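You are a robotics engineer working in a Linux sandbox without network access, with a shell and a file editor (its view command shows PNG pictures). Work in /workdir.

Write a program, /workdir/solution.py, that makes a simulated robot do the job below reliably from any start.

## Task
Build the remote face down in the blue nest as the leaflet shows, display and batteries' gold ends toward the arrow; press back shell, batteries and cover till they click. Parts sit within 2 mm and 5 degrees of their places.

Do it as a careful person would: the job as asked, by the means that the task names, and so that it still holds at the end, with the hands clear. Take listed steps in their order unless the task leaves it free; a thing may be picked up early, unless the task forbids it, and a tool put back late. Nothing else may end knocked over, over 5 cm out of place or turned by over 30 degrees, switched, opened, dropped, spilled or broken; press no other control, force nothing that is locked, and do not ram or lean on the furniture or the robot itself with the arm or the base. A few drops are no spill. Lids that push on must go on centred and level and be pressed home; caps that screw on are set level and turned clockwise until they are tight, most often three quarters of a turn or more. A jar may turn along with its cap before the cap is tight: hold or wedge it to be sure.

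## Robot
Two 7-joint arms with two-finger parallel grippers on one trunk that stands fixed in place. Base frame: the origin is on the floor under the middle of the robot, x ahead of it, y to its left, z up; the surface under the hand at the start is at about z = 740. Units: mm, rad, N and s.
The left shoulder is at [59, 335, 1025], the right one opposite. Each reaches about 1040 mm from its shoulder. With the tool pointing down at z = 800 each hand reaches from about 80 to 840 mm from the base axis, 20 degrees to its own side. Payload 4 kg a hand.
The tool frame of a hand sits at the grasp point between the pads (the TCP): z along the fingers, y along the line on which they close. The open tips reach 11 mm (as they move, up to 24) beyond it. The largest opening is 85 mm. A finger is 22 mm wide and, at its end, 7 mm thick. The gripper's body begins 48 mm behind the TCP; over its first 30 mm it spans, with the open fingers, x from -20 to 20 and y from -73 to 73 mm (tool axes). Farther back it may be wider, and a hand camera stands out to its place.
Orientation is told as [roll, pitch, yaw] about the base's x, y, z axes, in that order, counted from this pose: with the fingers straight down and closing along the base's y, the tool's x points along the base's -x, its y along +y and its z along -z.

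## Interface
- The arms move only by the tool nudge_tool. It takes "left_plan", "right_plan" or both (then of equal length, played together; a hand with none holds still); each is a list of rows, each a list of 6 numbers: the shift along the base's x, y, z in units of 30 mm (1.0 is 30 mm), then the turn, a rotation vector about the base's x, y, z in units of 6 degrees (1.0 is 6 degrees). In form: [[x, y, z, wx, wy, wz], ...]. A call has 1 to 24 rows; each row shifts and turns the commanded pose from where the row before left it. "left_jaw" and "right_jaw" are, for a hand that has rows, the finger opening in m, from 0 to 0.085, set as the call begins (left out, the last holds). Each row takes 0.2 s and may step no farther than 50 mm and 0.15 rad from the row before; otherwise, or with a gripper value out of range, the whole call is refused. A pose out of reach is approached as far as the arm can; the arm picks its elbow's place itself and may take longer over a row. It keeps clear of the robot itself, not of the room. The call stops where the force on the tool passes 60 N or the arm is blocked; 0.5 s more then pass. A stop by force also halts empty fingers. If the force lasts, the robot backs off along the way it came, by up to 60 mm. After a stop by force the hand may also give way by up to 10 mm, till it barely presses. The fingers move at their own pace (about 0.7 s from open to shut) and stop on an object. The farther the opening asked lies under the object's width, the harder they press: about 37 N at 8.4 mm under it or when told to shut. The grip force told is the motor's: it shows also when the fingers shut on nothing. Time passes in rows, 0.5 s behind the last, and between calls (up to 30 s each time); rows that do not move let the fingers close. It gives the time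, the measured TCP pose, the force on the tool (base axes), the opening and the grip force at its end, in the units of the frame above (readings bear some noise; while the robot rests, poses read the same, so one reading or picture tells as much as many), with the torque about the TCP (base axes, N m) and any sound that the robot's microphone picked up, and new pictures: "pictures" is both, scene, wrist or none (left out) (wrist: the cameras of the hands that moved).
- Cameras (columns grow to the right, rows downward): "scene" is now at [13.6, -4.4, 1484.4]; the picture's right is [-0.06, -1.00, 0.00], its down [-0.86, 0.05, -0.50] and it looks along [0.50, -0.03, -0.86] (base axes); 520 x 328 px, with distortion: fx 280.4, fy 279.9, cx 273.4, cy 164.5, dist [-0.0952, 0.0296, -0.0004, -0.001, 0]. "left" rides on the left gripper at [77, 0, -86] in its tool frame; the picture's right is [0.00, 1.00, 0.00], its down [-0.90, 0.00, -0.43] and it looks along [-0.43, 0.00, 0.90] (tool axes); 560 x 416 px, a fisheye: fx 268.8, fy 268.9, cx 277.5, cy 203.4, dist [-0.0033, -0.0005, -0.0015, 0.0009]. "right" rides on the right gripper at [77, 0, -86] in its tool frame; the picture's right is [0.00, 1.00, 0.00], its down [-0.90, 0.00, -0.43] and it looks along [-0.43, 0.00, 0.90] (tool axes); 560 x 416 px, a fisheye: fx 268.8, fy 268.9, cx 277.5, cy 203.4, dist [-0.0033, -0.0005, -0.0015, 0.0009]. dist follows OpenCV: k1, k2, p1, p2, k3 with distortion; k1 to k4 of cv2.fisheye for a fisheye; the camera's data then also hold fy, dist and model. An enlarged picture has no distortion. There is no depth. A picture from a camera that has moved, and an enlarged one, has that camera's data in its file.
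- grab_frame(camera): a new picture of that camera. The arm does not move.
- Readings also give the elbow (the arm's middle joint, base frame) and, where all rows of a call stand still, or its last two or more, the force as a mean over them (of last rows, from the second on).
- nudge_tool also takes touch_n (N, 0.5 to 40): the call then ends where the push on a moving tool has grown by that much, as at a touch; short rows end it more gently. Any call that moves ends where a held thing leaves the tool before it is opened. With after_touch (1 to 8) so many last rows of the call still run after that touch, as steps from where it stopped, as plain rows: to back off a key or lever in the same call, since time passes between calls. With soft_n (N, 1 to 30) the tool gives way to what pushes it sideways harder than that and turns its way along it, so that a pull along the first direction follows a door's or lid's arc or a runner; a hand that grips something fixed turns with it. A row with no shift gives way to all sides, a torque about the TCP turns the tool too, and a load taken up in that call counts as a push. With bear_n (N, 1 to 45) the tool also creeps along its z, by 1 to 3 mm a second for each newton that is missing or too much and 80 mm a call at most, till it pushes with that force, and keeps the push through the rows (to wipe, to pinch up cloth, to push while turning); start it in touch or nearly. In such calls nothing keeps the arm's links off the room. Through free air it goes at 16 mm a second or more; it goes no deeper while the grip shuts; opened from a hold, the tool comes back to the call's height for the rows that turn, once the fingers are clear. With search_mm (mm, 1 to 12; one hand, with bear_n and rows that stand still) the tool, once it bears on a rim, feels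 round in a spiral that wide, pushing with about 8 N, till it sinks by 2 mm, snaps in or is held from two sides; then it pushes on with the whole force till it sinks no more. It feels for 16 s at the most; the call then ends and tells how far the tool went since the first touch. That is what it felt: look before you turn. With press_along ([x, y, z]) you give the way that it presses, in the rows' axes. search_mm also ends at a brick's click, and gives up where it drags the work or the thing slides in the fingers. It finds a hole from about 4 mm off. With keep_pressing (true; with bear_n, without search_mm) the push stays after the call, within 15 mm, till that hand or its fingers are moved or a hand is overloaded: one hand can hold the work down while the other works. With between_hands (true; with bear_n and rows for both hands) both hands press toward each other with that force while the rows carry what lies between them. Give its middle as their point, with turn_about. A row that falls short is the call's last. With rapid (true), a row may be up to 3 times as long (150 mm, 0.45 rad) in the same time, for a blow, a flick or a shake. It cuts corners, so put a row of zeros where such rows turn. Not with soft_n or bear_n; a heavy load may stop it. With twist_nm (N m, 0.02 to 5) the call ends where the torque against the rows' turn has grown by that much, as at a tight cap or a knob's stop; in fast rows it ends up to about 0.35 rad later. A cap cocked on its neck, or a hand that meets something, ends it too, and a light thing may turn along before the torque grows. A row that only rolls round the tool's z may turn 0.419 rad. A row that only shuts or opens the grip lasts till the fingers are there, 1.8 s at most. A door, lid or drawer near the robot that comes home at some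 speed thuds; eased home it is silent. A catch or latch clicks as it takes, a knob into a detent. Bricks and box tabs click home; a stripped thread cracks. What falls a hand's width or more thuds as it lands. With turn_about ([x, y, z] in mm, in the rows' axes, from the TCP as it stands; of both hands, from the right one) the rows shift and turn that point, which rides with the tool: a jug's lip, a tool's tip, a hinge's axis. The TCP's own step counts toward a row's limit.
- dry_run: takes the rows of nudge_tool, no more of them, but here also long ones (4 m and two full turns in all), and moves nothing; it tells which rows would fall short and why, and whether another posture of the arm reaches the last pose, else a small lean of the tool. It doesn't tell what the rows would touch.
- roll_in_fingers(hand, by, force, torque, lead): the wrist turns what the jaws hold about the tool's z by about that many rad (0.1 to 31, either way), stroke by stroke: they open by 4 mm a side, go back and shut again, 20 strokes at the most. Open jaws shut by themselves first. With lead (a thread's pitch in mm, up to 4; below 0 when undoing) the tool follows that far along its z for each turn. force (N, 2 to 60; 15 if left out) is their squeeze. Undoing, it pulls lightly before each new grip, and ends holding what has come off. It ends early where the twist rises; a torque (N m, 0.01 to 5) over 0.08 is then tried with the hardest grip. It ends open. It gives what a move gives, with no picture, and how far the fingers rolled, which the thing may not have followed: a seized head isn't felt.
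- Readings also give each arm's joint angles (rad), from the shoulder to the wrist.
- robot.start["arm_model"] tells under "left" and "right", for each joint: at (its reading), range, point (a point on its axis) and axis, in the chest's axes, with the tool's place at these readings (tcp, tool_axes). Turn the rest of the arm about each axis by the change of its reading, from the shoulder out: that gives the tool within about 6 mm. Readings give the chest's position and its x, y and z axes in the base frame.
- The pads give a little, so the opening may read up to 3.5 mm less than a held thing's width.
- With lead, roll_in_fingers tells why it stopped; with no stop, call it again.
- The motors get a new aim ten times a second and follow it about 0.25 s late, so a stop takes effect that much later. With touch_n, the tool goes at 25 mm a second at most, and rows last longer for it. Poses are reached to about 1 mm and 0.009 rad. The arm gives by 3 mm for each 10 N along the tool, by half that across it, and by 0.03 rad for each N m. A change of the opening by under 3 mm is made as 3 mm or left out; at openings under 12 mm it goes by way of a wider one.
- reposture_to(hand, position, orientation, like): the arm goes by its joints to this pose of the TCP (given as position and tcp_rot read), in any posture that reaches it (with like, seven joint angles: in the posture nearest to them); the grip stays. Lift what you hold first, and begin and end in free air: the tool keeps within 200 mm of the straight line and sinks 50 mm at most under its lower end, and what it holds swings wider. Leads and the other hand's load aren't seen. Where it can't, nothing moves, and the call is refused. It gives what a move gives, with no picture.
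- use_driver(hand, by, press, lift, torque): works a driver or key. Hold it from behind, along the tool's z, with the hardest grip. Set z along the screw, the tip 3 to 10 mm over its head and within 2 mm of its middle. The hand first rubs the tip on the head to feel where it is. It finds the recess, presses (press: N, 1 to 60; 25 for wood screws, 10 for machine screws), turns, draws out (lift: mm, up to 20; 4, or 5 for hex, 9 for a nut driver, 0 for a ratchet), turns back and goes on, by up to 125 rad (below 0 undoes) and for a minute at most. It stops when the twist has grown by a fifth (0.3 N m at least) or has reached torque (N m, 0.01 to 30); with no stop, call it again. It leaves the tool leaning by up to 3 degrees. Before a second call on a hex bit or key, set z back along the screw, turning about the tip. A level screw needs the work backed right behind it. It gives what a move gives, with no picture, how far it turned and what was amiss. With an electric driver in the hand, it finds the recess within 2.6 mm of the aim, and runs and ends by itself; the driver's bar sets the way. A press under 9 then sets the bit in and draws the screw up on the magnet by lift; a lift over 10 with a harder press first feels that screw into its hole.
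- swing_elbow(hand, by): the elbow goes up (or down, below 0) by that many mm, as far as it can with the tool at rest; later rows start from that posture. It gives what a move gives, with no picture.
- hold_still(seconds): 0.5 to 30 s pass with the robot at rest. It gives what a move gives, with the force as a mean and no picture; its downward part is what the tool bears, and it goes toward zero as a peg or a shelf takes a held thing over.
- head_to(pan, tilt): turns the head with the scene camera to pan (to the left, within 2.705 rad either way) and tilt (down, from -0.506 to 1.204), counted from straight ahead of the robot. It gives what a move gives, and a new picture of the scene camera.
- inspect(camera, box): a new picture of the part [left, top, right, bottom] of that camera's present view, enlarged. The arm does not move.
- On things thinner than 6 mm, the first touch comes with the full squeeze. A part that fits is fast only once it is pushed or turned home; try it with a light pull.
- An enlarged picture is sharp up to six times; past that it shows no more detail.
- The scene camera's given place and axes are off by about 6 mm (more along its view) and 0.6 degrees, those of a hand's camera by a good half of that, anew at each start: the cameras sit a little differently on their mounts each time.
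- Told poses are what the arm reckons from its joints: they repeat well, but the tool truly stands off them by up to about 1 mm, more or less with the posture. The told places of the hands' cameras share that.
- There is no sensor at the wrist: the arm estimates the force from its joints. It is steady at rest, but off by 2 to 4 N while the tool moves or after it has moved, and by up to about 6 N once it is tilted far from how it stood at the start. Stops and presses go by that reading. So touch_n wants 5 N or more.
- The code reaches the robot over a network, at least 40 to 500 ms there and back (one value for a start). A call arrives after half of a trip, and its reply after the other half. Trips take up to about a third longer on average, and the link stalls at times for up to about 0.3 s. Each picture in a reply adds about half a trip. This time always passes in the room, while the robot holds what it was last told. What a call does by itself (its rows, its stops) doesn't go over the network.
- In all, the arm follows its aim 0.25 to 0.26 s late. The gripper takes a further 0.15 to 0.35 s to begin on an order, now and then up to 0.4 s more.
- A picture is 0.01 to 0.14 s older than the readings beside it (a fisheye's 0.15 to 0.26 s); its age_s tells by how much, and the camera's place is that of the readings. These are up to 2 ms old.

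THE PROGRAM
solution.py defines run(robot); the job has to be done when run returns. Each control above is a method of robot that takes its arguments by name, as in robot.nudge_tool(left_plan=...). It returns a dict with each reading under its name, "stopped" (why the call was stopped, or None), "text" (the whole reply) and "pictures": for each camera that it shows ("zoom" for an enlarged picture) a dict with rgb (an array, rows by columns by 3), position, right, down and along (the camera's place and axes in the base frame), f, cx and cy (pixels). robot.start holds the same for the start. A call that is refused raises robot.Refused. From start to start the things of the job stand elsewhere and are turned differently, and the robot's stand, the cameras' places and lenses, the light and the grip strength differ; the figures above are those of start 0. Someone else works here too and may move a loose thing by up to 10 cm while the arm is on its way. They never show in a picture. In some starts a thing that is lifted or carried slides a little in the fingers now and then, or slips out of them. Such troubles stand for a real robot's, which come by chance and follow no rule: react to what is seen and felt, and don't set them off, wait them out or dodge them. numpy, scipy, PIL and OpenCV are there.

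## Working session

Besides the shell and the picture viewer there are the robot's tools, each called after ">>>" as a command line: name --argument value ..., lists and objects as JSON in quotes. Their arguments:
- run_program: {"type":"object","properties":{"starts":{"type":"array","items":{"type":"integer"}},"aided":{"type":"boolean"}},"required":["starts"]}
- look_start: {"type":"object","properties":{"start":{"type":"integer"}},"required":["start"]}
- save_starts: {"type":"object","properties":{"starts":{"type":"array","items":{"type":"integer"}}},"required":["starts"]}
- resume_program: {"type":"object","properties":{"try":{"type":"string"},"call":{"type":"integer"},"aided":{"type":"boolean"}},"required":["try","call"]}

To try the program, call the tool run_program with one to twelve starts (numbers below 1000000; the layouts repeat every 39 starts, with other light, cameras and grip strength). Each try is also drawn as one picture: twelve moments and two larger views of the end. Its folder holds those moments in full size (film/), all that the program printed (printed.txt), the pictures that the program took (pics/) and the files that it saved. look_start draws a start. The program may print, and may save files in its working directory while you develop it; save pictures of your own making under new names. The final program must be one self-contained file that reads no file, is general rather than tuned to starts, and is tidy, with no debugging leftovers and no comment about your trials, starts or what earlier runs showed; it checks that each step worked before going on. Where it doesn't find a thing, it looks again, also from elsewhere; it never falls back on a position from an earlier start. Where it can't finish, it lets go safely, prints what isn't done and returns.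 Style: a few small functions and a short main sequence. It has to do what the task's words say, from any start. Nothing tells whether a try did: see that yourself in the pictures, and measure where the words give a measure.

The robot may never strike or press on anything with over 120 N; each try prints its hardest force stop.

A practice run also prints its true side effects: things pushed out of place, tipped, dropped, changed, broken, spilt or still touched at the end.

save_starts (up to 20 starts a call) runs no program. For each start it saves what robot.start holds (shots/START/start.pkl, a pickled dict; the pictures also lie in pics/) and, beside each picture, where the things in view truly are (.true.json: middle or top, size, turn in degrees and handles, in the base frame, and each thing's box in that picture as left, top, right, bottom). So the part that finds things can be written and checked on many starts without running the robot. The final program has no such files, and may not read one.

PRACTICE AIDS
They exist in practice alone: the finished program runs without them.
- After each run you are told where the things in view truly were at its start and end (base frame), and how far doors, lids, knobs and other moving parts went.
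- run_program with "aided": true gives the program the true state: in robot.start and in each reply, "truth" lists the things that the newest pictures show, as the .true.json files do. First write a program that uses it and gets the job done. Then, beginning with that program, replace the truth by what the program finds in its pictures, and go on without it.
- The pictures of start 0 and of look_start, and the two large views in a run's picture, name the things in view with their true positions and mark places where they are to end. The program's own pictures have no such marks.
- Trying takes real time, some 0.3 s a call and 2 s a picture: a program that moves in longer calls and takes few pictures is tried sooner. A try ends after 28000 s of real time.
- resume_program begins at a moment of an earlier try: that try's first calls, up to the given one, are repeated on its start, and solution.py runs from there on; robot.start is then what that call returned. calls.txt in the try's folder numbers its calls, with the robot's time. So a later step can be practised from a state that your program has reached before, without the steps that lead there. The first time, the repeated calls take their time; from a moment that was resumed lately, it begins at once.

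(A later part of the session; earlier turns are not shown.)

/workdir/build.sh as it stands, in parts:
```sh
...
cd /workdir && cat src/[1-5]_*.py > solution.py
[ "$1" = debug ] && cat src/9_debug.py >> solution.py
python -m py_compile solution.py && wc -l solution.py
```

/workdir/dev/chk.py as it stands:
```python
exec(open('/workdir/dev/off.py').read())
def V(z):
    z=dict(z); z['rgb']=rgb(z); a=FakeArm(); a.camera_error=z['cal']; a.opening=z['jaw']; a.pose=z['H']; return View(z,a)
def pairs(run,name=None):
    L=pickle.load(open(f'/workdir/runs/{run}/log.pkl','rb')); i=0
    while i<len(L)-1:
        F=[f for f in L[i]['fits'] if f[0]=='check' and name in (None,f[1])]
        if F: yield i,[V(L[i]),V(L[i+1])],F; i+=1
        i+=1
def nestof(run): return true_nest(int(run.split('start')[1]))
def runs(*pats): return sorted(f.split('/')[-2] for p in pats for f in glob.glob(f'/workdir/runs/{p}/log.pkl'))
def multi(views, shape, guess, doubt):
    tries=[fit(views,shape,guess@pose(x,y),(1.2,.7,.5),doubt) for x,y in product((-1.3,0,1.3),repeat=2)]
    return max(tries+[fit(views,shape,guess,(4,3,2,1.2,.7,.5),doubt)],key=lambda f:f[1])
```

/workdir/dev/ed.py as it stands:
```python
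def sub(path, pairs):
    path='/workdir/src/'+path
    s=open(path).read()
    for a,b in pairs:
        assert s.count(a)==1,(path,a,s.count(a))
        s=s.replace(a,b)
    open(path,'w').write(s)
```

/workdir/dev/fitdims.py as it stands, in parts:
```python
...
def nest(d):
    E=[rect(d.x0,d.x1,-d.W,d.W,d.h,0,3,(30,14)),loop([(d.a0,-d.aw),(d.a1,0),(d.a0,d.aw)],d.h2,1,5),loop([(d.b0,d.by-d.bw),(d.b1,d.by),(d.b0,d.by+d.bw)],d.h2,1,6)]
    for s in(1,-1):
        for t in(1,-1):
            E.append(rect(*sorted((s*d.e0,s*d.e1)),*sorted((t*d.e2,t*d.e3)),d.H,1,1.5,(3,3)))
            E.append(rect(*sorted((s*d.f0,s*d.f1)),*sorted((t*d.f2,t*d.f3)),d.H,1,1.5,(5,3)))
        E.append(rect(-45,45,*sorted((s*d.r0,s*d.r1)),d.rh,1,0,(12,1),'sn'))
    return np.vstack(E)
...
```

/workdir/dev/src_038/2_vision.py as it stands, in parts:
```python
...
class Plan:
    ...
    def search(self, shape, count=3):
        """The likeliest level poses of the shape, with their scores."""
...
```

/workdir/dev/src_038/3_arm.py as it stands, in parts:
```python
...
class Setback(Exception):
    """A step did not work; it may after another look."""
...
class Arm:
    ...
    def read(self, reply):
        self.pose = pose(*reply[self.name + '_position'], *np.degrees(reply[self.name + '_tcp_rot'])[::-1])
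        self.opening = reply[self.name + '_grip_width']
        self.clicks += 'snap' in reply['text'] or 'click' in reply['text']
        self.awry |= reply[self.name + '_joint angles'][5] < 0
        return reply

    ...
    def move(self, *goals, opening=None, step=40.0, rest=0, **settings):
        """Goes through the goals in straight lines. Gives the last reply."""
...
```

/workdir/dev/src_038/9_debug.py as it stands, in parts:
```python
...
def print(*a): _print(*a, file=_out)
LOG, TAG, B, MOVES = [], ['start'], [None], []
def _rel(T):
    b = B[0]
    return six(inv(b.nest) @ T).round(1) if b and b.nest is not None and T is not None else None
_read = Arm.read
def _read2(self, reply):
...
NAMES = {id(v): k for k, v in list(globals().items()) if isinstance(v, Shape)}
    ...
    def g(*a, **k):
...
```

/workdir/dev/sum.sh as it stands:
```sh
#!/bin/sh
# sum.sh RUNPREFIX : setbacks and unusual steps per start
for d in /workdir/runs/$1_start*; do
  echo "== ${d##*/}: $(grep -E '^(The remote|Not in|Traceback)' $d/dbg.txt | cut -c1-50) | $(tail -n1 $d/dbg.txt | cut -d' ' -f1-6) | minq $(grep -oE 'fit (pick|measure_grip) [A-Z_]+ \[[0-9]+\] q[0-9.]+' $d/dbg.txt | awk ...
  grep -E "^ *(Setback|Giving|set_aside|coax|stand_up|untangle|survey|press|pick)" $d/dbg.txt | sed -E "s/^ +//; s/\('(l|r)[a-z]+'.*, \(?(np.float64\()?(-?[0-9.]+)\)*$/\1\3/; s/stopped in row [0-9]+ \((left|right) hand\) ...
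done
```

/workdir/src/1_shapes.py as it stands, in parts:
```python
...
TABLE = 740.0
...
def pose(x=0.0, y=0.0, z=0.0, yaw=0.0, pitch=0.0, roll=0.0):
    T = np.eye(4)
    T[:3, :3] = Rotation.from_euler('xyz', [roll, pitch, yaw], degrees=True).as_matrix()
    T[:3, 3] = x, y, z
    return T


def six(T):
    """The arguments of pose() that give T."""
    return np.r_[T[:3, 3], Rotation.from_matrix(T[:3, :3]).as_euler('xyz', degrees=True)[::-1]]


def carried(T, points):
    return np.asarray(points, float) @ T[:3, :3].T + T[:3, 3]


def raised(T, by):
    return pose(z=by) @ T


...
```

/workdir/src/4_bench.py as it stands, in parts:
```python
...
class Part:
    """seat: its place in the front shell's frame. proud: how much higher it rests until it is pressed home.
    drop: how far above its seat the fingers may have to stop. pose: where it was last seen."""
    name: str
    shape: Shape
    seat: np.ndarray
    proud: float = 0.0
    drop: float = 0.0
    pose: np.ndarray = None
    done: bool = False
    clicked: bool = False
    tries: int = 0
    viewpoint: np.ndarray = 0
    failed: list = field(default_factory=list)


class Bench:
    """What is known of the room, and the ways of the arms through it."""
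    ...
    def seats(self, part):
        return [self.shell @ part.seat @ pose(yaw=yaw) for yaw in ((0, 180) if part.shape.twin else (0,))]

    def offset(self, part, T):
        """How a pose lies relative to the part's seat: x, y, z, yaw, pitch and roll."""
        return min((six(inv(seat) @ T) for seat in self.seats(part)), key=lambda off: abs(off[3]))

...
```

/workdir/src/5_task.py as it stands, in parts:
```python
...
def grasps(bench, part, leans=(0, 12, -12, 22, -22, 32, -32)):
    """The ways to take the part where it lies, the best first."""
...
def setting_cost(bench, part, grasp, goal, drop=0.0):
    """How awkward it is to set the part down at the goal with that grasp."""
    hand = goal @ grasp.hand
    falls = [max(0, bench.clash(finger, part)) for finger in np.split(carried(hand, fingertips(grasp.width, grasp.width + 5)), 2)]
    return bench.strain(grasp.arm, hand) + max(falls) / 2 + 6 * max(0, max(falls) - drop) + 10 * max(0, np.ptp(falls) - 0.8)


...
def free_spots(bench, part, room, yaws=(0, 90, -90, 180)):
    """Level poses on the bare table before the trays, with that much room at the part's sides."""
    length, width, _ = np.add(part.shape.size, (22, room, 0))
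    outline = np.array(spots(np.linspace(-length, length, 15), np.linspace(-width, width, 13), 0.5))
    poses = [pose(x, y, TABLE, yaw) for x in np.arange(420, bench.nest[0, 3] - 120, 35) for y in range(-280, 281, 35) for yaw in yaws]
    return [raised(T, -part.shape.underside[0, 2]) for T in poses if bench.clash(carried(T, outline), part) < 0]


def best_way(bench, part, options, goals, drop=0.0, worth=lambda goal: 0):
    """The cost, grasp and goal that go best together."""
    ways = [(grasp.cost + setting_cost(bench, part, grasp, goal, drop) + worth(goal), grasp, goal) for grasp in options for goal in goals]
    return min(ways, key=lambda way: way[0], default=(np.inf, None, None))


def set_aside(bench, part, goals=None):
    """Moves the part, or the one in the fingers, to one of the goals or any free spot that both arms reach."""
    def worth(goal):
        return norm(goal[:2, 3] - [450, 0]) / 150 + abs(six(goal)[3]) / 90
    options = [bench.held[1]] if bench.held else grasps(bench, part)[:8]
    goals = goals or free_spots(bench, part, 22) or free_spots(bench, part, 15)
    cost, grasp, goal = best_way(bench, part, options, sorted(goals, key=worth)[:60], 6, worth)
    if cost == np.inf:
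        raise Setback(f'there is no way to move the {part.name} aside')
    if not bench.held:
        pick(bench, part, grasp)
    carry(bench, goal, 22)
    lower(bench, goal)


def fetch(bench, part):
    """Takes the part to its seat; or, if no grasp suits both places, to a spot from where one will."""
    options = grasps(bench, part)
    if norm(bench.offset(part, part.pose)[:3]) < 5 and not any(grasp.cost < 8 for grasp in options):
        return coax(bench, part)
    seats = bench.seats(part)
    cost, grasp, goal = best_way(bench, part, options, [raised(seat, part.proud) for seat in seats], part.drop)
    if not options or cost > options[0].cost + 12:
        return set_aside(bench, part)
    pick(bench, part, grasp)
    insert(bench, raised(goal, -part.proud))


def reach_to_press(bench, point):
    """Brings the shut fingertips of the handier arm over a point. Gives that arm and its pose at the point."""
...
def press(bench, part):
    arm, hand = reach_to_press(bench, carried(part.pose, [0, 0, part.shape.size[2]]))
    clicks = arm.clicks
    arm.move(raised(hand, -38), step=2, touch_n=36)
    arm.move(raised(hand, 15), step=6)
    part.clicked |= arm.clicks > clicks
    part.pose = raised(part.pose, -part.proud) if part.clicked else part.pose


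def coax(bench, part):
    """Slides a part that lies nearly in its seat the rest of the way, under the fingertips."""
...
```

```bash
cd /workdir; dev/sum.sh 041 900; grep -v "fit drift" runs/041_start35/dbg.txt | cut -c1-200 | sed -n '/^locate keypad/,$p' | head -70;  cut -c1-200 runs/041_start38/dbg.txt | head -50
```

```text
== 041_start1: The remote is built. | cpu 38 MB 435 pictures 94 | minq q0.72 measure_grip BATTERY
set_aside(keypad) keypad:l-0.1 front:l-0.2 display:l0.1 keypad:l-0.0 infrared:r0.2 circuit:l0.1 back:r0.1 press(back) first:r0.2 press(first) second:r0.3 press(second) battery:r0.1 press(battery) 

== 041_start26: The remote is built. | cpu 38 MB 430 pictures 99 | minq q0.77 measure_grip BATTERY
front:l4.5 <left !the held thing left the tool> front:l0.8 display:l-0.0 keypad:l-0.1 coax(keypad) keypad:l4.9 infrared:l0.5 circuit:l-0.4 back:l0.1 press(back) first:l0.6 press(first) second:l0.5 press(second) battery:r-0.3 press(battery) 

== 041_start27: The remote is built. | cpu 42 MB 430 pictures 97 | minq q0.08 pick FRONT
set_aside(battery) battery:l-0.2 front:l-0.1 <the front shell has moved> front:l0.6 display:l0.2 keypad:l-0.0 infrared:l0.6 circuit:l0.0 back:l0.1 press(back) first:l0.6 press(first) second:l0.5 press(second) battery:l0.0 press(battery) 

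== 041_start35: Not in place: keypad, infrared window, circuit boa | cpu 32 MB 431 pictures 65 | minq q0.81 pick DISPLAY
front:l-0.3 display:l-0.0 coax(display) keypad:l0.5 coax(keypad) coax(keypad) coax(keypad) coax(keypad) coax(keypad) coax(keypad) coax(keypad) coax(keypad) coax(keypad) coax(keypad) coax(keypad) coax(keypad) coax(keypad) Giving up: the keypad would not go in 

== 041_start36: The remote is built. | cpu 33 MB 424 pictures 89 | minq q0.39 measure_grip COVER
front:l1.3 display:l0.1 keypad:l-0.3 infrared:r0.2 circuit:l-0.2 back:r-0.0 press(back) first:r0.2 press(first) second:r0.3 press(second) battery:l-0.0 press(battery) 

== 041_start37: The remote is built. | cpu 39 MB 425 pictures 94 | minq q0.61 measure_grip WINDOW
set_aside(battery) battery:l0.3 front:l0.1 display:l-0.0 keypad:l-0.1 infrared:l1.0 circuit:l-0.5 back:l0.1 press(back) first:l1.0 press(first) second:l0.5 press(second) battery:l0.0 press(battery) 

== 041_start38: Not in place: front shell, display, keypad, infrar | cpu 36 MB 433 pictures 74 | minq 
set_aside(keypad) <there is no way to move the keypad aside> set_aside(keypad) <there is no way to move the keypad aside> set_aside(keypad) <there is no way to move the keypad aside> set_aside(keypad) <there is no way to move the keypad aside> set_aside(keypad) <there is no way to move the keypad aside> set_aside(keypad) <there is no way to move the keypad aside> set_aside(keypad) <there is no way to move the keypad aside> set_aside(keypad) <there is no way to move the keypad aside> set_aside(keypad) <there is no way to move the keypad aside> set_aside(keypad) <there is no way to move the keypad aside> set_aside(keypad) <there is no way to move the keypad aside> set_aside(keypad) <there is no way to move the keypad aside> set_aside(keypad) <there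 is no way to move the keypad aside> set_aside(keypad) <there is no way to move the keypad aside> Giving up: the front shell would not go in 

locate keypad 
      fit check KEYPAD [34, 35] q0.95 [-192.3   24.7  -11.7 -155.4   -0.6   -1.7] d [ 0.2  0.3 -0.3  0.1 -1.  -2.3]
      => keypad KEYPAD [-192.3   24.7  -11.7 -155.4   -0.6   -1.7] 
pick keypad ('left', array([-20. ,  -0. ,  23.3,   0. ,   0. ,   0. ]), 42.5, np.float64(0.5))
      fit pick KEYPAD [36] q0.99 [-192.5   24.8  -11.7 -155.7   -0.6   -1.7] d [ 0.1 -0.2  0.  -0.2  0.   0. ]
      mv l t243 [-173.9   32.5   10.4 -155.8   -0.6   -1.7] miss [-0.1 -0.1 -0.2] F [0.0, -2.2, 0.4] w 48.9 0.1   
      mv l t245 [-173.2   32.4   11.1 -155.8   -0.5   -1.5] miss  F [2.6, -1.8, 2.7] w 41.6 9.5   
insert  
      fit measure_grip KEYPAD [37] q0.96 [-11.7  -1.1  24.6  -1.1   0.4   1.1] d [ 0.6 -0.8 -0.  -1.2  0.5  1.2]
      fit measure_grip KEYPAD [37] q0.98 [-11.6  -1.1  24.5  -1.    0.4   2.4] d [ 0.7 -0.7 -0.2 -1.1  0.5  2.4]
      fit measure_grip KEYPAD [38] q0.95 [-13.2  -0.6   9.8  -0.2   0.4   0.5] d [-0.1  0.1  0.1 -0.3  0.1  0.6]
      fit measure_grip KEYPAD [38] q0.96 [-13.7  -0.7  10.4  -0.3   0.7   0.9] d [-0.7  0.   0.7 -0.3  0.4  0.9]
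      mv l t260 [-34.8  -0.1  27.    1.6  -0.6  -1.4] miss [ 0.4 -0.   8.4] F [-0.1, -0.3, 0.4] w 41.6 9.4 stopped in row 5 (left hand): the force on the tool changed by as much as was asked; the c  
      mv l t262 [-35.6  -0.5  27.4   1.2  -0.3  -1.7] miss  F [0.7, -0.4, -1.3] w 47.6 0.0   
locate keypad 
      fit follow_shell RIM [39, 40] q1.00 [ 0.3 -0.4 -0.1 -0.1  0.  -0. ] d [ 0.   0.1  0.  -0.  -0.   0. ]
      fit check KEYPAD [39, 40] q0.89 [-15.1  -1.4   1.8   0.1  -0.2   0. ] d [-1.2 -0.6  3.   0.2 -0.2  0. ]
      => keypad KEYPAD [-14.9  -1.4   2.    0.2  -0.3   0.1] off [-2.4 -1.1  2.9  0.2 -0.3  0.1]
coax keypad 
      mv l t276 [-14.8  -1.4  31.4   0.1  -0.1  -0. ] miss [ 0.2 -0.   7.2] F [1.3, -0.2, -0.1] w 0.0 25.1 stopped in row 7 (left hand): the force on the tool changed by as much as was asked; the c  
      mv l t278 [-13.1  -1.5  31.3  -0.4   0.    0. ] miss [-0.7 -1.2  2.4] F [-2.1, 0.0, 5.3] w 0.0 25.3   
locate keypad 
      fit follow_shell RIM [41, 42] q1.00 [ 0.3 -0.3 -0.2 -0.1  0.1 -0. ] d [-0.1  0.3 -0.2 -0.   0.  -0. ]
      fit check KEYPAD [41, 42] q0.91 [-15.   -1.3   1.5   0.4   0.6  -0.7] d [-2.5 -1.   2.4  0.4  0.6 -0.7]
      => keypad KEYPAD [-15.   -1.    1.5   0.5   0.5  -0.7] off [-2.3 -0.9  2.4  0.5  0.5 -0.7]
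coax keypad 
      mv l t297 [-14.9  -1.2  31.3  -0.1   0.   -0.2] miss [ 0.1 -0.3  7.6] F [-0.7, 0.2, 1.3] w 0.0 24.8 stopped in row 7 (left hand): the force on the tool changed by as much as was asked; the c  
      mv l t300 [-13.2  -1.3  31.4  -0.7   0.1  -0.3] miss [-0.6 -1.   2.6] F [-2.5, -1.2, 5.9] w 0.0 25.0   
locate keypad 
      fit follow_shell RIM [43, 44] q0.95 [ 0.3 -0.  -0.2 -0.1  0.  -0. ] d [-0.3  0.1  0.1  0.1 -0.   0. ]
      fit check KEYPAD [43, 44] q0.82 [-15.1  -1.1   1.6   0.1   0.1  -0.7] d [-2.4 -1.   2.5  0.1  0.1 -0.7]
      => keypad KEYPAD [-15.4  -1.    1.9   0.2   0.   -0.6] off [-2.5 -1.1  2.8  0.2  0.  -0.6]
coax keypad 
      mv l t313 [-14.9  -0.9  31.4   0.1   0.    0. ] miss [0.5 0.  7.3] F [-1.3, -0.6, 1.1] w 0.0 24.9 stopped in row 7 (left hand): the force on the tool changed by as much as was asked; the c  
      mv l t316 [-13.5  -1.1  31.2  -0.4   0.1   0. ] miss [-1.1 -1.3  2.3] F [-4.7, -1.0, 5.8] w 0.0 25.0   
locate keypad 
      fit follow_shell RIM [45, 46] q1.00 [ 0.3 -0.1 -0.1 -0.2  0.1 -0. ] d [ 0.3  0.1 -0.1 -0.1  0.   0. ]
      fit check KEYPAD [45, 46] q0.90 [-15.   -1.    1.7   0.4   0.7  -1. ] d [-2.1 -1.   2.6  0.4  0.7 -1. ]
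      => keypad KEYPAD [-15.   -0.7   1.6   0.5   0.5  -1. ] off [-2.3 -0.9  2.5  0.6  0.5 -1. ]
coax keypad 
      mv l t334 [-14.3  -0.5  31.4  -0.1   0.1  -0.1] miss [0.7 0.1 7.5] F [-1.4, -0.8, -1.1] w 0.0 24.8 stopped in row 7 (left hand): the force on the tool changed by as much as was asked; the c  
      mv l t337 [-14.1  -0.4  31.3  -0.7   0.1  -0.2] miss [-2.1 -0.8  2.4] F [-3.7, -1.3, 4.2] w 0.0 24.5   
locate keypad 
      fit follow_shell RIM [47, 48] q0.96 [ 0.3  0.1  0.1 -0.2  0.  -0. ] d [-0.   0.   0.2  0.  -0.   0. ]
      fit check KEYPAD [47, 48] q0.81 [-15.1  -0.9   2.1  -0.    0.1  -0.5] d [-2.4 -1.1  3.   0.   0.1 -0.5]
      => keypad KEYPAD [-15.1  -0.8   2.1   0.1   0.   -0.5] off [-2.4 -1.   3.   0.1  0.  -0.5]
coax keypad 
      mv l t351 [-14.7  -0.9  31.4  -0.1   0.    0.2] miss [ 0.4 -0.1  7. ] F [0.3, -2.0, 1.4] w 0.0 25.3 stopped in row 7 (left hand): the force on the tool changed by as much as was asked; the c  
      mv l t353 [-13.7  -0.7  31.4  -0.3   0.1   0.2] miss [-1.4 -0.8  2.5] F [-3.2, -2.5, 6.6] w 0.0 25.0   
locate keypad 
      fit follow_shell RIM [49, 50] q0.94 [ 0.2  0.2 -0.3 -0.2  0.1 -0. ] d [ 0.   0.3 -0.1 -0.1  0.   0. ]
      fit check KEYPAD [49, 50] q0.81 [-15.1  -0.7   1.5   0.3   0.6  -0.2] d [-2.4 -0.9  2.4  0.4  0.6 -0.2]
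      => keypad KEYPAD [-14.9  -0.4   1.6   0.4   0.5  -0.2] off [-2.3 -0.9  2.5  0.5  0.5 -0.2]
coax keypad 
      mv l t372 [-15.2  -0.7  31.3  -0.4  -0.1   0.3] miss [-0.3 -0.3  7.4] F [-0.9, -0.5, 0.2] w 0.0 25.0 stopped in row 7 (left hand): the force on the tool changed by as much as was asked; the c  
      mv l t375 [-13.6  -0.7  31.3  -0.9   0.1   0.2] miss [-0.7 -0.9  2.5] F [-2.1, -1.5, 4.9] w 0.0 24.3   
locate keypad 
      fit follow_shell RIM [51, 52] q1.00 [ 0.4  0.1 -0.1 -0.1  0.  -0.1] d [ 0.1 -0.1  0.1  0.1 -0.   0. ]
      fit check KEYPAD [51, 52] q0.88 [-14.9  -0.9   1.9   0.    0.2  -0.7] d [-2.2 -1.4  2.8  0.1  0.2 -0.7]
      => keypad KEYPAD [-14.9  -0.7   2.1   0.1   0.2  -0.6] off [-2.3 -1.1  3.   0.1  0.2 -0.6]
coax keypad 
      mv l t388 [-15.   -1.   31.4  -0.1   0.    0. ] miss [-0.  -0.4  7.1] F [-1.4, -0.4, 0.9] w 0.0 24.6 stopped in row 7 (left hand): the force on the tool changed by as much as was asked; the c  
      mv l t391 [-13.8  -0.9  31.3  -0.2   0.1   0. ] miss [-1.1 -1.   2.4] F [-3.8, -0.1, 6.3] w 0.0 25.6   
locate keypad 
      fit follow_shell RIM [53, 54] q0.85 [ 0.4  0.2 -0.2 -0.1  0.1 -0. ] d [-0.1  0.1 -0.1 -0.1  0.   0. ]
      fit check KEYPAD [53, 54] q0.73 [-14.8  -0.6   2.2   0.3  -0.    0.2] d [-2.2 -1.   3.1  0.3 -0.   0.2]
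      => keypad KEYPAD [-14.9  -0.3   2.2   0.3  -0.1   0.3] off [-2.2 -0.8  3.1  0.4 -0.1  0.3]
coax keypad 
      mv l t410 [-14.5  -0.   31.3  -0.1  -0.1   0. ] miss [0.4 0.4 6.8] F [-0.7, -1.3, 1.1] w 0.0 25.3 stopped in row 6 (left hand): the force on the tool changed by as much as was asked; the c  
      mv l t412 [-14.   -0.   31.2  -0.7   0.    0. ] miss [-1.7 -0.8  2.4] F [-3.7, -1.3, 6.0] w 0.0 25.2   
take_stock  
      unfold left [ 400.  270. 1020.   10.    0.    0.] [-0.321, 0.162, -0.571, 1.799, 0.093, 1.206, 2.697] None
      unfold right [ 400. -270. 1020.  -10.   -0.    0.] [-0.326, 0.159, -0.571, 1.803, 0.093, 1.204, 2.697] None
  survey  
  measure_nest  
nest [624.77  59.86 752.    -0.05   0.     0.  ] leaflet [124.1 -95.8 -10.5   0.1   0.    0. ] [array([-0.96, -0.89, -2.45,  0.07, -0.17, -0.16]), array([-0.04,  1.33, -3.77, -0.05, -0.05, -0.01])]
    front shell FRONT [-148.6  103.2  -12.7   87.1   -0.3   -0.1]
    display DISPLAY [ 48.  214.4  -0.1   1.1   0.9  -1. ]
    keypad KEYPAD [ -61.5   65.6   -6.6 -162.2   -3.9   12.3]
    infrared window WINDOW [  20.4 -296.    -7.9  -13.9   -0.7    0.5]
    circuit board BOARD [  86.7  336.4   -4.9 -127.4   -6.4   -0.4]
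    back shell BACK [-85.9 -75.9  -9.3 -12.1  -1.   -2.1]
    first battery BATTERY [ -47.7 -291.     5.5   -0.2   -0.    -0.2]
    second battery BATTERY [ -47.8 -216.1    5.1   -0.    -0.3   -0.2]
    battery cover COVER [-207.5 -209.9  -10.6   34.     0.1   -7. ]
locate front shell 
      fit check FRONT [18, 19] q1.00 [-148.6  103.4  -12.3   86.9   -0.3    0.1] d [ 0.2  0.   0.4 -0.1  0.   0.1]
      => front shell FRONT [-148.6  103.4  -12.3   86.9   -0.3    0.1] 
locate keypad 
      fit check KEYPAD [20, 21] q1.00 [ -61.6   65.7   -6.6 -162.2   -4.    11.6] d [ 0.1 -0.2  0.   0.1 -0.1 -0.7]
      => keypad KEYPAD [ -61.6   65.7   -6.6 -162.2   -4.    11.6] 
set_aside keypad 
Setback: there is no way to move the keypad aside
locate front shell 
      fit check FRONT [22, 23] q0.99 [-148.6  103.5  -11.8   87.    -0.1   -0.1] d [ 0.1  0.   0.5  0.   0.3 -0.1]
      => front shell FRONT [-148.6  103.5  -11.8   87.    -0.1   -0.1] 
locate keypad 
      fit check KEYPAD [24, 25] q1.00 [ -61.6   65.3   -6.6 -162.2   -3.9   12. ] d [ 0.1  0.4 -0.1 -0.   0.1  0.4]
      => keypad KEYPAD [ -61.6   65.3   -6.6 -162.2   -3.9   12. ] 
set_aside keypad 
Setback: there is no way to move the keypad aside
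locate front shell 
      fit check FRONT [26, 27] q1.00 [-148.6  103.3  -12.3   87.    -0.4   -0.1] d [-0.2 -0.1 -0.5 -0.  -0.4 -0. ]
      => front shell FRONT [-148.6  103.3  -12.3   87.    -0.4   -0.1] 
locate keypad 
      fit check KEYPAD [28, 29] q1.00 [ -61.7   65.6   -6.5 -162.2   -4.    11.8] d [ 0.  -0.3  0.2 -0.  -0.1 -0.2]
      => keypad KEYPAD [ -61.7   65.6   -6.5 -162.2   -4.    11.8] 
set_aside keypad 
Setback: there is no way to move the keypad aside
locate front shell 
      fit check FRONT [30, 31] q1.00 [-148.7  103.4  -12.2   86.9   -0.2    0.7] d [ 0.1  0.2  0.2 -0.   0.2  0.8]
      => front shell FRONT [-148.7  103.4  -12.2   86.9   -0.2    0.7] 
locate keypad 
      fit check KEYPAD [32, 33] q1.00 [ -61.5   65.6   -6.5 -162.2   -3.8   12.1] d [-0.2 -0.   0.  -0.   0.1  0.3]
      => keypad KEYPAD [ -61.5   65.6   -6.5 -162.2   -3.8   12.1] 
set_aside keypad 
Setback: there is no way to move the keypad aside
locate front shell 
      fit check FRONT [34, 35] q1.00 [-148.4  103.4  -12.2   87.    -0.3   -0.1] d [ 0.  -0.3 -0.1  0.  -0.1 -0.8]
      => front shell FRONT [-148.4  103.4  -12.2   87.    -0.3   -0.1] 
```

```bash
cd /workdir && cat > dev/fake.py <<'E'
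"""fake(RUN) -> a Bench as after take_stock, from the debug log"""
exec(open('/workdir/dev/chk.py').read())
import re
def fake(run):
    txt=open(f'/workdir/runs/{run}/dbg.txt').read()
    nums=lambda s:[float(x) for x in s.split()]
    class R: start=None
    R.start={'pictures':{'left':None,'right':None},'text':''}
    for h,s in (('left',1),('right',-1)): R.start.update({h+'_position':[370,280*s,1020],h+'_tcp_rot':[0,0,.3*s],h+'_grip_width':85,h+'_joint angles':[0,0,0,0,0,1,0]})
    b=Bench(R)
    m=re.search(r'^nest \[(.*?)\] leaflet \[(.*?)\]',txt,re.M); b.nest=b.shell=pose(*nums(m[1])); b.leaflet=b.nest@pose(*nums(m[2]))
    for p in b.parts:
        m=re.search(r'^    '+p.name+r' (\w+) \[(.*?)\]',txt,re.M)
        if m: p.shape=globals()[m[1]]; p.pose=b.nest@pose(*nums(m[2]))
    return b
E
python3 - <<'E'
exec(open('/workdir/dev/fake.py').read())
b=fake('041_start38'); p=b.parts[2]
G=grasps(b,p); print(len(G),[(g.arm.name,six(g.hand).round(),round(g.cost,1)) for g in G[:8]])
for room in (22,15):
    S=free_spots(b,p,room); print(room,len(S),[six(s)[[0,1,3]] for s in S[:12]])
E
```

```text
419 [('left', array([ 0., -0., 18., 90.,  0.,  0.]), np.float64(0.1)), ('left', array([  0.,  -0.,  18., -90.,   0.,   0.]), np.float64(0.1)), ('left', array([ 0., -3., 19., 90., 12., -0.]), np.float64(0.2)), ('left', array([  0.,  -3.,  19., -90., -12.,  -0.]), np.float64(0.2)), ('left', array([ 0., 10., 18., 90.,  0.,  0.]), np.float64(0.3)), ('left', array([  0.,  10.,  18., -90.,   0.,   0.]), np.float64(0.3)), ('left', array([ 1., -3., 18., 90., 12.,  2.]), np.float64(0.4)), ('left', array([  1.,  -3.,  18., -90., -12.,  -2.]), np.float64(0.4))]
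22 16 [array([ 420., -280.,    0.]), array([ 420., -280.,   90.]), array([ 420., -280.,  -90.]), array([ 420., -280.,  180.]), array([ 420., -245.,    0.]), array([ 420., -245.,   90.]), array([ 420., -245.,  -90.]), array([ 420., -245.,  180.]), array([ 455., -280.,    0.]), array([ 455., -280.,   90.]), array([ 455., -280.,  -90.]), array([ 455., -280.,  180.])]
15 30 [array([ 420., -280.,    0.]), array([ 420., -280.,   90.]), array([ 420., -280.,  -90.]), array([ 420., -280.,  180.]), array([ 420., -245.,    0.]), array([ 420., -245.,   90.]), array([ 420., -245.,  -90.]), array([ 420., -245.,  180.]), array([420., -70.,   0.]), array([420., -70., 180.]), array([420., -35.,  90.]), array([420., -35., -90.])]
```

```bash
cd /workdir && python3 - <<'E'
exec(open('dev/ed.py').read())
sub('5_task.py',[
("""    poses = [pose(x, y, TABLE, yaw) for x in np.arange(420, bench.nest[0, 3] - 120, 35) for y in range(-280, 281, 35) for yaw in yaws]
""","""    poses = [pose(bench.nest[0, 3] + x, y, TABLE, yaw) for x in range(-305, -120, 35) for y in range(-315, 316, 35) for yaw in yaws]
"""),
("""    goals = goals or free_spots(bench, part, 22) or free_spots(bench, part, 15)
    cost, grasp, goal = best_way(bench, part, options, sorted(goals, key=worth)[:60], 6, worth)
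    if cost == np.inf:
        raise Setback(f'there is no way to move the {part.name} aside')
""","""    for room in (22, 15, 8):
        cost, grasp, goal = best_way(bench, part, options, sorted(goals or free_spots(bench, part, room), key=worth)[:60], 6, worth)
        if cost < np.inf:
            break
        goals = None
    else:
        raise Setback(f'there is no way to move the {part.name} aside')
"""),
("""    if norm(bench.offset(part, part.pose)[:3]) < 5 and not any(grasp.cost < 8 for grasp in options):
        return coax(bench, part)
""","""    if norm(bench.offset(part, part.pose)[:3]) < 5 and not any(grasp.cost < 8 + 8 * part.coaxed for grasp in options):
        return coax(bench, part)
"""),
("""    arm, hand = reach_to_press(bench, carried(part.pose, [0, 0, part.shape.size[2]]))
    arm.move(raised(hand, -8), step=2, touch_n=7)
""","""    part.coaxed += 1
    arm, hand = reach_to_press(bench, carried(part.pose, [0, 0, part.shape.size[2]]))
    arm.move(raised(hand, -8), step=2, touch_n=7)
"""),
])
sub('4_bench.py',[("    tries: int = 0\n","    tries: int = 0\n    coaxed: int = 0\n")])
sub('9_debug.py',[("        b = B[0]\n        print('cpu'","        b = B[0]\n        if b: pickle.dump(dict(nest=b.nest, leaflet=b.leaflet, cal=[a.camera_error for a in b.arms], parts=[(NAMES[id(p.shape)], p.pose) for p in b.parts]), open('state.pkl', 'wb'))\n        print('cpu'")])
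E
./build.sh debug; grep -n -A12 "coax display" runs/041_start35/dbg.txt | cut -c1-170; grep -B8 "coax display" runs/041_start35/dbg.txt | cut -c1-170; for r in 032 033; do cat runs/${r}*/printed.txt | cut -c1-200 | tail -20; done; python3 - <<'E'
exec(open('/workdir/dev/fake.py').read())
b=fake('041_start35'); p=b.parts[2]; b.parts[0].pose=b.nest.copy(); b.parts[1].pose=b.nest@b.parts[1].seat
G=grasps(b,p)
W=sorted([(round(g.cost,1),round(setting_cost(b,p,g,b.seats(p)[0],p.drop),1),g.arm.name,six(g.hand).round(),g.width) for g in G],key=lambda w:w[0]+w[1])
for w in W[:12]: print(w)
p.pose=b.nest@pose(-15,-1,1.8); G=grasps(b,p); print([(round(g.cost,1),six(g.hand).round(),g.width) for g in G[:5]])
E
```

```text
1429 solution.py
58:coax display 
59-      mv l t216 [46.   1.5 29.4 -0.1  0.   0. ] miss [ 0.  -0.   7.9] F [0.6, -0.8, 3.0] w 0.0 26.0 stopped in row 7 (left hand): the force on the tool changed by as m
60-      mv l t219 [46.2  1.4 29.3 -0.1  0.   0.1] miss [0.5 1.7 2.4] F [-1.2, 0.6, 7.2] w 0.0 24.8   
61-locate display 
62-      fit drift NEST [32, 33] q0.89 [ 0.2 -0.  -0.2 -0.1  0.  -0. ] d [ 0.2 -0.  -0.2 -0.1  0.  -0. ]
63-      fit follow_shell RIM [32, 33] q0.98 [ 0.6 -0.4 -0.1 -0.1  0.  -0. ] d [ 0.2 -0.3  0.1  0.1 -0.   0. ]
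64-      fit check DISPLAY [32, 33] q0.84 [46.2  0.6  0.7 -0.2 -0.2  2.4] d [ 0.5  0.7  0.  -0.2 -0.2  2.4]
65-      fit drift NEST [32, 33] q0.89 [ 0.2 -0.  -0.2 -0.1  0.  -0. ] d [ 0.2 -0.  -0.2 -0.1  0.  -0. ]
66-      => display DISPLAY [46.   0.7  0.9 -0.1 -0.2  2.4] off [ 0.1  1.1  0.2 -0.1 -0.2  2.4]
67-locate keypad 
68-      fit check KEYPAD [34, 35] q0.95 [-192.3   24.7  -11.7 -155.4   -0.6   -1.7] d [ 0.2  0.3 -0.3  0.1 -1.  -2.3]
69-      => keypad KEYPAD [-192.3   24.7  -11.7 -155.4   -0.6   -1.7] 
70-pick keypad ('left', array([-20. ,  -0. ,  23.3,   0. ,   0. ,   0. ]), 42.5, np.float64(0.5))
      mv l t194 [  29.6   -0.8   27.7 -179.2    4.9   -0.1] miss [-0.2 -0.5  8.9] F [-0.6, -1.4, 2.2] w 38.0 19.8 stopped in row 5 (left hand): the force on the tool chan
      mv l t197 [  30.1    0.1   28.  -179.2    5.4   -0.6] miss  F [-0.9, -0.2, 0.1] w 42.9 0.1   
locate display 
      fit drift NEST [30, 31] q0.94 [ 0.  -0.3  0.1 -0.1  0.1 -0. ] d [ 0.  -0.3  0.1 -0.1  0.1 -0. ]
      fit follow_shell RIM [30, 31] q1.00 [ 0.3 -0.4 -0.1 -0.1  0.1 -0. ] d [ 0.1  0.1 -0.2 -0.2  0.  -0. ]
      fit check DISPLAY [30, 31] q0.90 [46.1  1.4  0.7 -0.2 -0.6  2.5] d [ 0.3  1.3  0.3 -0.4 -0.6  2.5]
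      fit drift NEST [30, 31] q0.94 [ 0.  -0.3  0.1 -0.1  0.1 -0. ] d [ 0.  -0.3  0.1 -0.1  0.1 -0. ]
      => display DISPLAY [46.1  1.7  0.7 -0.1 -0.7  2.5] off [ 0.3  1.8  0.  -0.1 -0.7  2.5]
coax display 
push F [-15.1, 1.9, 5.2] w 0.0 [461.   59.8 764.4] rel [ -21.    8. -129.] [([740.0, 745.0], 0), ([740.0, 753.0], 1)] 
push F [-18.3, 2.8, 6.5] w 0.0 [461.2  59.7 764.5] rel [ -20.    8. -129.] [([740.0, 745.0], 0), ([740.0, 753.0], 1)] 
push F [-22.7, 2.9, 8.0] w 0.0 [461.4  59.5 764.5] rel [ -20.    8. -129.] [([740.0, 745.0], 0), ([740.0, 753.0], 1)] 
push F [-25.4, 3.0, 8.9] w 0.0 [461.5  59.5 764.6] rel [ -20.    8. -129.] [([740.0, 745.0], 0), ([740.0, 753.0], 1)] 
push F [-28.5, 3.6, 10.1] w 0.0 [461.7  59.4 764.6] rel [ -20.    8. -129.] [([740.0, 745.0], 0), ([740.0, 753.0], 1)] 
push F [-33.0, 4.5, 11.4] w 0.0 [461.9  59.4 764.7] rel [ -20.    8. -129.] [([740.0, 745.0], 0), ([740.0, 753.0], 1)] 
push F [-36.1, 4.8, 12.1] w 0.0 [462.   59.4 764.7] rel [ -20.    8. -129.] [([740.0, 745.0], 0), ([740.0, 753.0], 1)] 
push F [-39.0, 5.3, 13.2] w 0.0 [462.2  59.4 764.7] rel [ -20.    8. -129.] [([740.0, 745.0], 0), ([740.0, 753.0], 1)] 
push F [-43.4, 6.2, 14.6] w 0.0 [462.3  59.3 764.8] rel [ -20.    8. -129.] [([740.0, 745.0], 0), ([740.0, 753.0], 1)] 
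Traceback (most recent call last):
  File "solution.py", line 639, in run
    L.move(raised(pose(-10) @ L.aim, 40), rest=3); shot(L, D, 120, 'after'); say(robot, 'end', L, L.move(rest=2), host)
    ~~~~~~^^^^^^^^^^^^^^^^^^^^^^^^^^^^^^^^^^^^^^^
  File "solution.py", line 581, in move
    raise Setback(f'the {self.name} arm did not get through: {reply["stopped"]}')
<run_path>.Setback: the left arm did not get through: None
touch F [1.9, 0.1, 3.6] w 0.0 [422.1  59.5 767.9] rel [ -20.    8. -129.] [([740.0, 746.0], 2), ([740.0, 756.0], 2)] the force on the tool changed 
touch F [0.4, -0.3, 3.8] w 0.0 [422.9 -22.  773.1] rel [ -20.    8. -129.] [([740.0, 745.0], 0), ([740.0, 753.0], 1)]  the force on the tool changed
[1.7, -0.6, 5.8] [-0.2, -1.0, 7.8] [422.1  59.2 768.7] [423.  -21.9 773.1] None
[0.6, 0.5, 10.2] [-0.3, -1.5, 9.7] [422.1  59.2 768.6] [423.  -21.9 773. ] None
[0.0, 0.7, 12.2] [-0.7, -2.2, 11.7] [422.1  59.2 768.6] [423.  -21.9 773. ] None
[-0.8, 1.4, 16.6] [-1.3, -3.2, 15.4] [422.1  59.3 768.6] [423.  -21.9 772.9] None
[-1.1, 1.8, 18.6] [-1.8, -3.6, 17.6] [422.1  59.3 768.6] [423.1 -21.9 772.9] None
[-1.9, 2.3, 23.0] [-2.5, -4.4, 21.5] [422.1  59.3 768.5] [423.1 -22.  772.8] None
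[-2.3, 2.8, 25.1] [-3.0, -4.7, 23.5] [422.2  59.3 768.5] [423.1 -22.  772.7] None
[-3.1, 3.3, 29.5] [-3.9, -5.1, 27.5] [422.2  59.3 768.5] [423.1 -22.  772.7] None
[-3.5, 3.6, 31.6] [-3.6, -5.4, 29.3] [422.2  59.3 768.4] [423.1 -22.  772.6] None
[-4.3, 4.2, 35.9] [-4.3, -6.3, 33.2] [422.2  59.4 768.4] [423.3 -21.9 772.4] None
[-4.6, 4.4, 37.8] [-4.6, -6.9, 35.1] [422.3  59.4 768.4] [423.4 -21.9 772.4] None
[-5.5, 4.8, 42.2] [-4.9, -7.4, 37.2] [422.3  59.4 768.4] [423.4 -22.  772.4] None
[-5.7, 5.3, 44.3] [-5.5, -8.5, 41.2] [422.3  59.4 768.3] [423.4 -22.  772.3] None
[-6.3, 5.7, 48.7] [-5.8, -9.0, 43.1] [422.4  59.4 768.3] [423.5 -22.  772.3] None
loaded F [-6.3, 5.7, 48.7] w 0.0 [422.4  59.4 768.3] rel [ -20.    7. -129.] [([740.0, 745.0], 0), ([740.0, 753.0], 1)] 
end F [0.4, 0.9, 0.5] w 0.0 [422.   59.  789.5] rel [ -20.    7. -129.] [([740.0, 745.0], 0), ([740.0, 753.0], 0)] 
(np.float64(-0.2), np.float64(2.2), 'left', array([ 0., -0., 23.,  0.,  0., -0.]), 42.5)
(np.float64(-0.2), np.float64(2.2), 'left', array([  0.,  -0.,  23., 180.,   0.,   0.]), 42.5)
(np.float64(0.1), np.float64(2.2), 'left', array([-10.,  -0.,  23.,   0.,   0.,  -0.]), 42.5)
(np.float64(0.1), np.float64(2.2), 'left', array([-10.,  -0.,  23., 180.,   0.,   0.]), 42.5)
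(np.float64(0.1), np.float64(2.2), 'left', array([10., -0., 23.,  0.,  0., -0.]), 42.5)
(np.float64(0.1), np.float64(2.2), 'left', array([ 10.,  -0.,  23., 180.,   0.,   0.]), 42.5)
(np.float64(0.3), np.float64(2.2), 'left', array([-20.,   0.,  23.,   0.,   0.,  -0.]), 42.5)
(np.float64(0.3), np.float64(2.2), 'left', array([-20.,   0.,  23., 180.,   0.,   0.]), 42.5)
(np.float64(0.3), np.float64(2.2), 'left', array([20.,  0., 23.,  0.,  0., -0.]), 42.5)
(np.float64(0.3), np.float64(2.2), 'left', array([ 20.,   0.,  23., 180.,   0.,   0.]), 42.5)
(np.float64(0.3), np.float64(2.4), 'left', array([  2.,  -0.,  24.,   0., -12.,  -0.]), 42.5)
(np.float64(0.3), np.float64(2.4), 'left', array([  2.,  -0.,  24., 180.,  12.,   0.]), 42.5)
[(np.float64(13.6), array([ 0., -0., 25.,  0.,  0.,  0.]), 42.5), (np.float64(13.6), array([  0.,  -0.,  25., 180.,   0.,   0.]), 42.5), (np.float64(13.9), array([-10.,  -0.,  25.,   0.,   0.,   0.]), 42.5), (np.float64(13.9), array([-10.,  -0.,  25., 180.,   0.,   0.]), 42.5), (np.float64(13.9), array([10.,  0., 25.,  0.,  0.,  0.]), 42.5)]
```

>>> run_program --starts '[8,32,23,14,16,7,0]' --aided true

```text
start 8: the program ran to its end; ended at 234 s after 96 calls; force stops 0; side effects: none; picture: runs/042_start8/film.png
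truly, at the start (base frame, mm): front shell middle [625.0, 195.0, 756.0], turned -90.0 degrees; rubber keypad middle [412.0, 161.0, 743.0], turned -94.0 degrees; display middle [675.0, 276.0, 757.0], turned -90.0 degrees; circuit board middle [642.0, 306.0, 755.0], turned 90.0 degrees; infrared window middle [624.0, -214.0, 749.0], turned -104.0 degrees; back shell middle [568.0, -58.0, 753.0], turned 79.0 degrees; small battery middle [577.0, -156.0, 757.0], turned -90.0 degrees; small battery middle [577.0, -231.0, 757.0], turned -90.0 degrees; battery cover middle [787.0, -265.0, 743.0], turned 73.0 degrees; leaflet middle [879.0, 190.0, 873.0], turned -100.0 degrees
truly, at the end (base frame, mm): front shell middle [625.0, 60.0, 756.0], turned -90.0 degrees; rubber keypad middle [412.0, 161.0, 743.0], turned -94.0 degrees; display middle [357.0, 30.0, 742.0], turned 90.0 degrees; circuit board middle [391.0, 0.0, 746.0], turned -90.0 degrees; infrared window middle [624.0, -214.0, 749.0], turned -104.0 degrees; back shell middle [568.0, -58.0, 753.0], turned 79.0 degrees; small battery middle [577.0, -156.0, 757.0], turned -90.0 degrees; small battery middle [577.0, -231.0, 757.0], turned -90.0 degrees; battery cover middle [787.0, -265.0, 743.0], turned 73.0 degrees
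Not in place: display, keypad, infrared window, circuit boar

start 32: the program ran to its end; ended at 192 s after 72 calls; force stops 0; side effects: none; picture: runs/042_start32/film.png
truly, at the start (base frame, mm): front shell middle [697.0, 317.0, 757.0], turned -90.0 degrees; rubber keypad middle [588.0, 166.0, 750.0], turned -80.0 degrees; display middle [725.0, 325.0, 755.0], turned -90.0 degrees; circuit board middle [433.0, 220.0, 746.0], turned 151.0 degrees; infrared window middle [625.0, -73.0, 749.0], turned -99.0 degrees; back shell middle [660.0, 16.0, 752.0], turned -77.0 degrees; small battery middle [627.0, -106.0, 757.0], turned -90.0 degrees; small battery middle [627.0, -181.0, 757.0], turned -90.0 degrees; battery cover middle [478.0, -118.0, 743.0], turned -105.0 degrees
truly, at the end (base frame, mm): front shell middle [441.0, -1.0, 745.0], turned -90.0 degrees; rubber keypad middle [588.0, 166.0, 750.0], turned -80.0 degrees; display middle [469.0, 7.0, 743.0], turned -90.0 degrees; circuit board middle [433.0, 220.0, 746.0], turned 151.0 degrees; infrared window middle [625.0, -73.0, 749.0], turned -99.0 degrees; back shell middle [660.0, 16.0, 752.0], turned -77.0 degrees; small battery middle [627.0, -106.0, 757.0], turned -90.0 degrees; small battery middle [627.0, -181.0, 757.0], turned -90.0 degrees; battery cover middle [478.0, -118.0, 743.0], turned -105.0 degrees
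Not in place: front shell, display, keypad, infrared window,

start 23: the program ran to its end; ended at 252 s after 112 calls; force stops 0; side effects: none; picture: runs/042_start23/film.png
truly, at the start (base frame, mm): front shell middle [477.0, -38.0, 744.0], turned -5.0 degrees; rubber keypad middle [724.0, 358.0, 743.0], turned -8.0 degrees; display middle [675.0, 175.0, 754.0], turned -90.0 degrees; circuit board middle [690.0, 219.0, 758.0], turned -14.0 degrees; infrared window middle [605.0, -290.0, 749.0], turned -66.0 degrees; back shell middle [407.0, -408.0, 749.0], turned 72.0 degrees; small battery middle [577.0, -256.0, 757.0], turned -90.0 degrees; small battery middle [577.0, -331.0, 757.0], turned -90.0 degrees; battery cover middle [610.0, -12.0, 755.0], turned -154.0 degrees; leaflet middle [846.0, 22.0, 873.0], turned -90.0 degrees
truly, at the end (base frame, mm): front shell middle [625.0, -39.0, 756.0], turned -90.0 degrees; rubber keypad middle [724.0, 358.0, 743.0], turned -8.0 degrees; display middle [381.0, 108.0, 742.0], turned -166.0 degrees; circuit board middle [426.0, 104.0, 747.0], turned -90.0 degrees; infrared window middle [605.0, -290.0, 749.0], turned -66.0 degrees; back shell middle [407.0, -408.0, 749.0], turned 72.0 degrees; small battery middle [577.0, -256.0, 757.0], turned -90.0 degrees; small battery middle [577.0, -331.0, 757.0], turned -90.0 degrees; battery cover middle [390.0, -1.0, 743.0], turned 90.0 degrees
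Not in place: display, keypad, infrared window, circuit boar

start 14: the program ran to its end; ended at 270 s after 116 calls; force stops 0; side effects: none; picture: runs/042_start14/film.png
truly, at the start (base frame, mm): front shell middle [492.0, 287.0, 744.0], turned 17.0 degrees; rubber keypad middle [563.0, 153.0, 743.0], turned -121.0 degrees; display middle [775.0, 325.0, 754.0], turned -90.0 degrees; circuit board middle [744.0, 309.0, 759.0], turned 119.0 degrees; infrared window middle [721.0, -141.0, 749.0], turned -86.0 degrees; back shell middle [531.0, -66.0, 749.0], turned -148.0 degrees; small battery middle [677.0, -106.0, 757.0], turned -90.0 degrees; small battery middle [677.0, -181.0, 757.0], turned -90.0 degrees; battery cover middle [729.0, 162.0, 753.0], turned 51.0 degrees
truly, at the end (base frame, mm): front shell middle [725.0, 110.0, 756.0], turned -90.0 degrees; rubber keypad middle [563.0, 153.0, 743.0], turned -121.0 degrees; display middle [385.0, 177.0, 742.0], turned 60.0 degrees; circuit board middle [420.0, 175.0, 747.0], turned -91.0 degrees; infrared window middle [721.0, -141.0, 749.0], turned -86.0 degrees; back shell middle [531.0, -66.0, 749.0], turned -148.0 degrees; small battery middle [677.0, -106.0, 757.0], turned -90.0 degrees; small battery middle [677.0, -181.0, 757.0], turned -90.0 degrees; battery cover middle [454.0, 71.0, 743.0], turned -90.0 degrees
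Not in place: display, keypad, infrared window, circuit boar

start 16: the program ran to its end; ended at 185 s after 71 calls; force stops 0; side effects: none; picture: runs/042_start16/film.png
truly, at the start (base frame, mm): front shell middle [671.0, 294.0, 756.0], turned -139.0 degrees; rubber keypad middle [601.0, 88.0, 755.0], turned 164.0 degrees; display middle [675.0, 325.0, 754.0], turned -90.0 degrees; circuit board middle [523.0, 400.0, 750.0], turned -19.0 degrees; infrared window middle [622.0, -153.0, 749.0], turned -98.0 degrees; back shell middle [625.0, -25.0, 753.0], turned -90.0 degrees; small battery middle [577.0, -106.0, 757.0], turned -90.0 degrees; small battery middle [577.0, -181.0, 757.0], turned -90.0 degrees; battery cover middle [439.0, -244.0, 743.0], turned -109.0 degrees; leaflet middle [874.0, 153.0, 873.0], turned -84.0 degrees
truly, at the end (base frame, mm): front shell middle [425.0, 0.0, 744.0], turned -90.0 degrees; rubber keypad middle [601.0, 88.0, 755.0], turned 164.0 degrees; display middle [404.0, 23.0, 742.0], turned -40.0 degrees; circuit board middle [523.0, 400.0, 750.0], turned -19.0 degrees; infrared window middle [622.0, -153.0, 749.0], turned -98.0 degrees; back shell middle [625.0, -25.0, 753.0], turned -90.0 degrees; small battery middle [577.0, -106.0, 757.0], turned -90.0 degrees; small battery middle [577.0, -181.0, 757.0], turned -90.0 degrees; battery cover middle [439.0, -244.0, 743.0], turned -109.0 degrees
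Not in place: front shell, display, keypad, infrared window,

start 7: the program ran to its end; ended at 187 s after 72 calls; force stops 0; side effects: none; picture: runs/042_start7/film.png
truly, at the start (base frame, mm): front shell middle [657.0, 246.0, 756.0], turned 174.0 degrees; rubber keypad middle [639.0, -13.0, 747.0], turned -95.0 degrees; display middle [675.0, 275.0, 754.0], turned -90.0 degrees; circuit board middle [688.0, 465.0, 746.0], turned 60.0 degrees; infrared window middle [691.0, -240.0, 749.0], turned -60.0 degrees; back shell middle [410.0, -185.0, 749.0], turned 173.0 degrees; small battery middle [577.0, -156.0, 757.0], turned -90.0 degrees; small battery middle [577.0, -231.0, 757.0], turned -90.0 degrees; battery cover middle [460.0, 72.0, 743.0], turned 9.0 degrees; leaflet middle [884.0, -68.0, 873.0], turned -103.0 degrees
truly, at the end (base frame, mm): front shell middle [318.0, 33.0, 744.0], turned -90.0 degrees; rubber keypad middle [639.0, -13.0, 747.0], turned -95.0 degrees; display middle [288.0, 49.0, 742.0], turned 5.0 degrees; circuit board middle [688.0, 465.0, 746.0], turned 60.0 degrees; infrared window middle [691.0, -240.0, 749.0], turned -60.0 degrees; back shell middle [410.0, -185.0, 749.0], turned 173.0 degrees; small battery middle [577.0, -156.0, 757.0], turned -90.0 degrees; small battery middle [577.0, -231.0, 757.0], turned -90.0 degrees; battery cover middle [460.0, 72.0, 743.0], turned 9.0 degrees
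Not in place: front shell, display, keypad, infrared window,

start 0: the program ran to its end; ended at 199 s after 72 calls; force stops 0; side effects: none; picture: runs/042_start0/film.png
truly, at the start (base frame, mm): front shell middle [703.0, 242.0, 757.0], turned 122.0 degrees; rubber keypad middle [466.0, 88.0, 743.0], turned 180.0 degrees; display middle [725.0, 275.0, 754.0], turned -90.0 degrees; circuit board middle [653.0, 429.0, 750.0], turned -125.0 degrees; infrared window middle [676.0, -205.0, 749.0], turned -86.0 degrees; back shell middle [674.0, -80.0, 753.0], turned -85.0 degrees; small battery middle [627.0, -156.0, 757.0], turned -90.0 degrees; small battery middle [627.0, -231.0, 757.0], turned -90.0 degrees; battery cover middle [702.0, -355.0, 743.0], turned 117.0 degrees
truly, at the end (base frame, mm): front shell middle [440.0, -35.0, 745.0], turned -90.0 degrees; rubber keypad middle [466.0, 88.0, 743.0], turned 180.0 degrees; display middle [404.0, -51.0, 743.0], turned 58.0 degrees; circuit board middle [653.0, 429.0, 750.0], turned -125.0 degrees; infrared window middle [676.0, -205.0, 749.0], turned -86.0 degrees; back shell middle [674.0, -80.0, 753.0], turned -85.0 degrees; small battery middle [627.0, -156.0, 757.0], turned -90.0 degrees; small battery middle [627.0, -231.0, 757.0], turned -90.0 degrees; battery cover middle [702.0, -355.0, 743.0], turned 117.0 degrees
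Not in place: front shell, display, keypad, infrared window,
```

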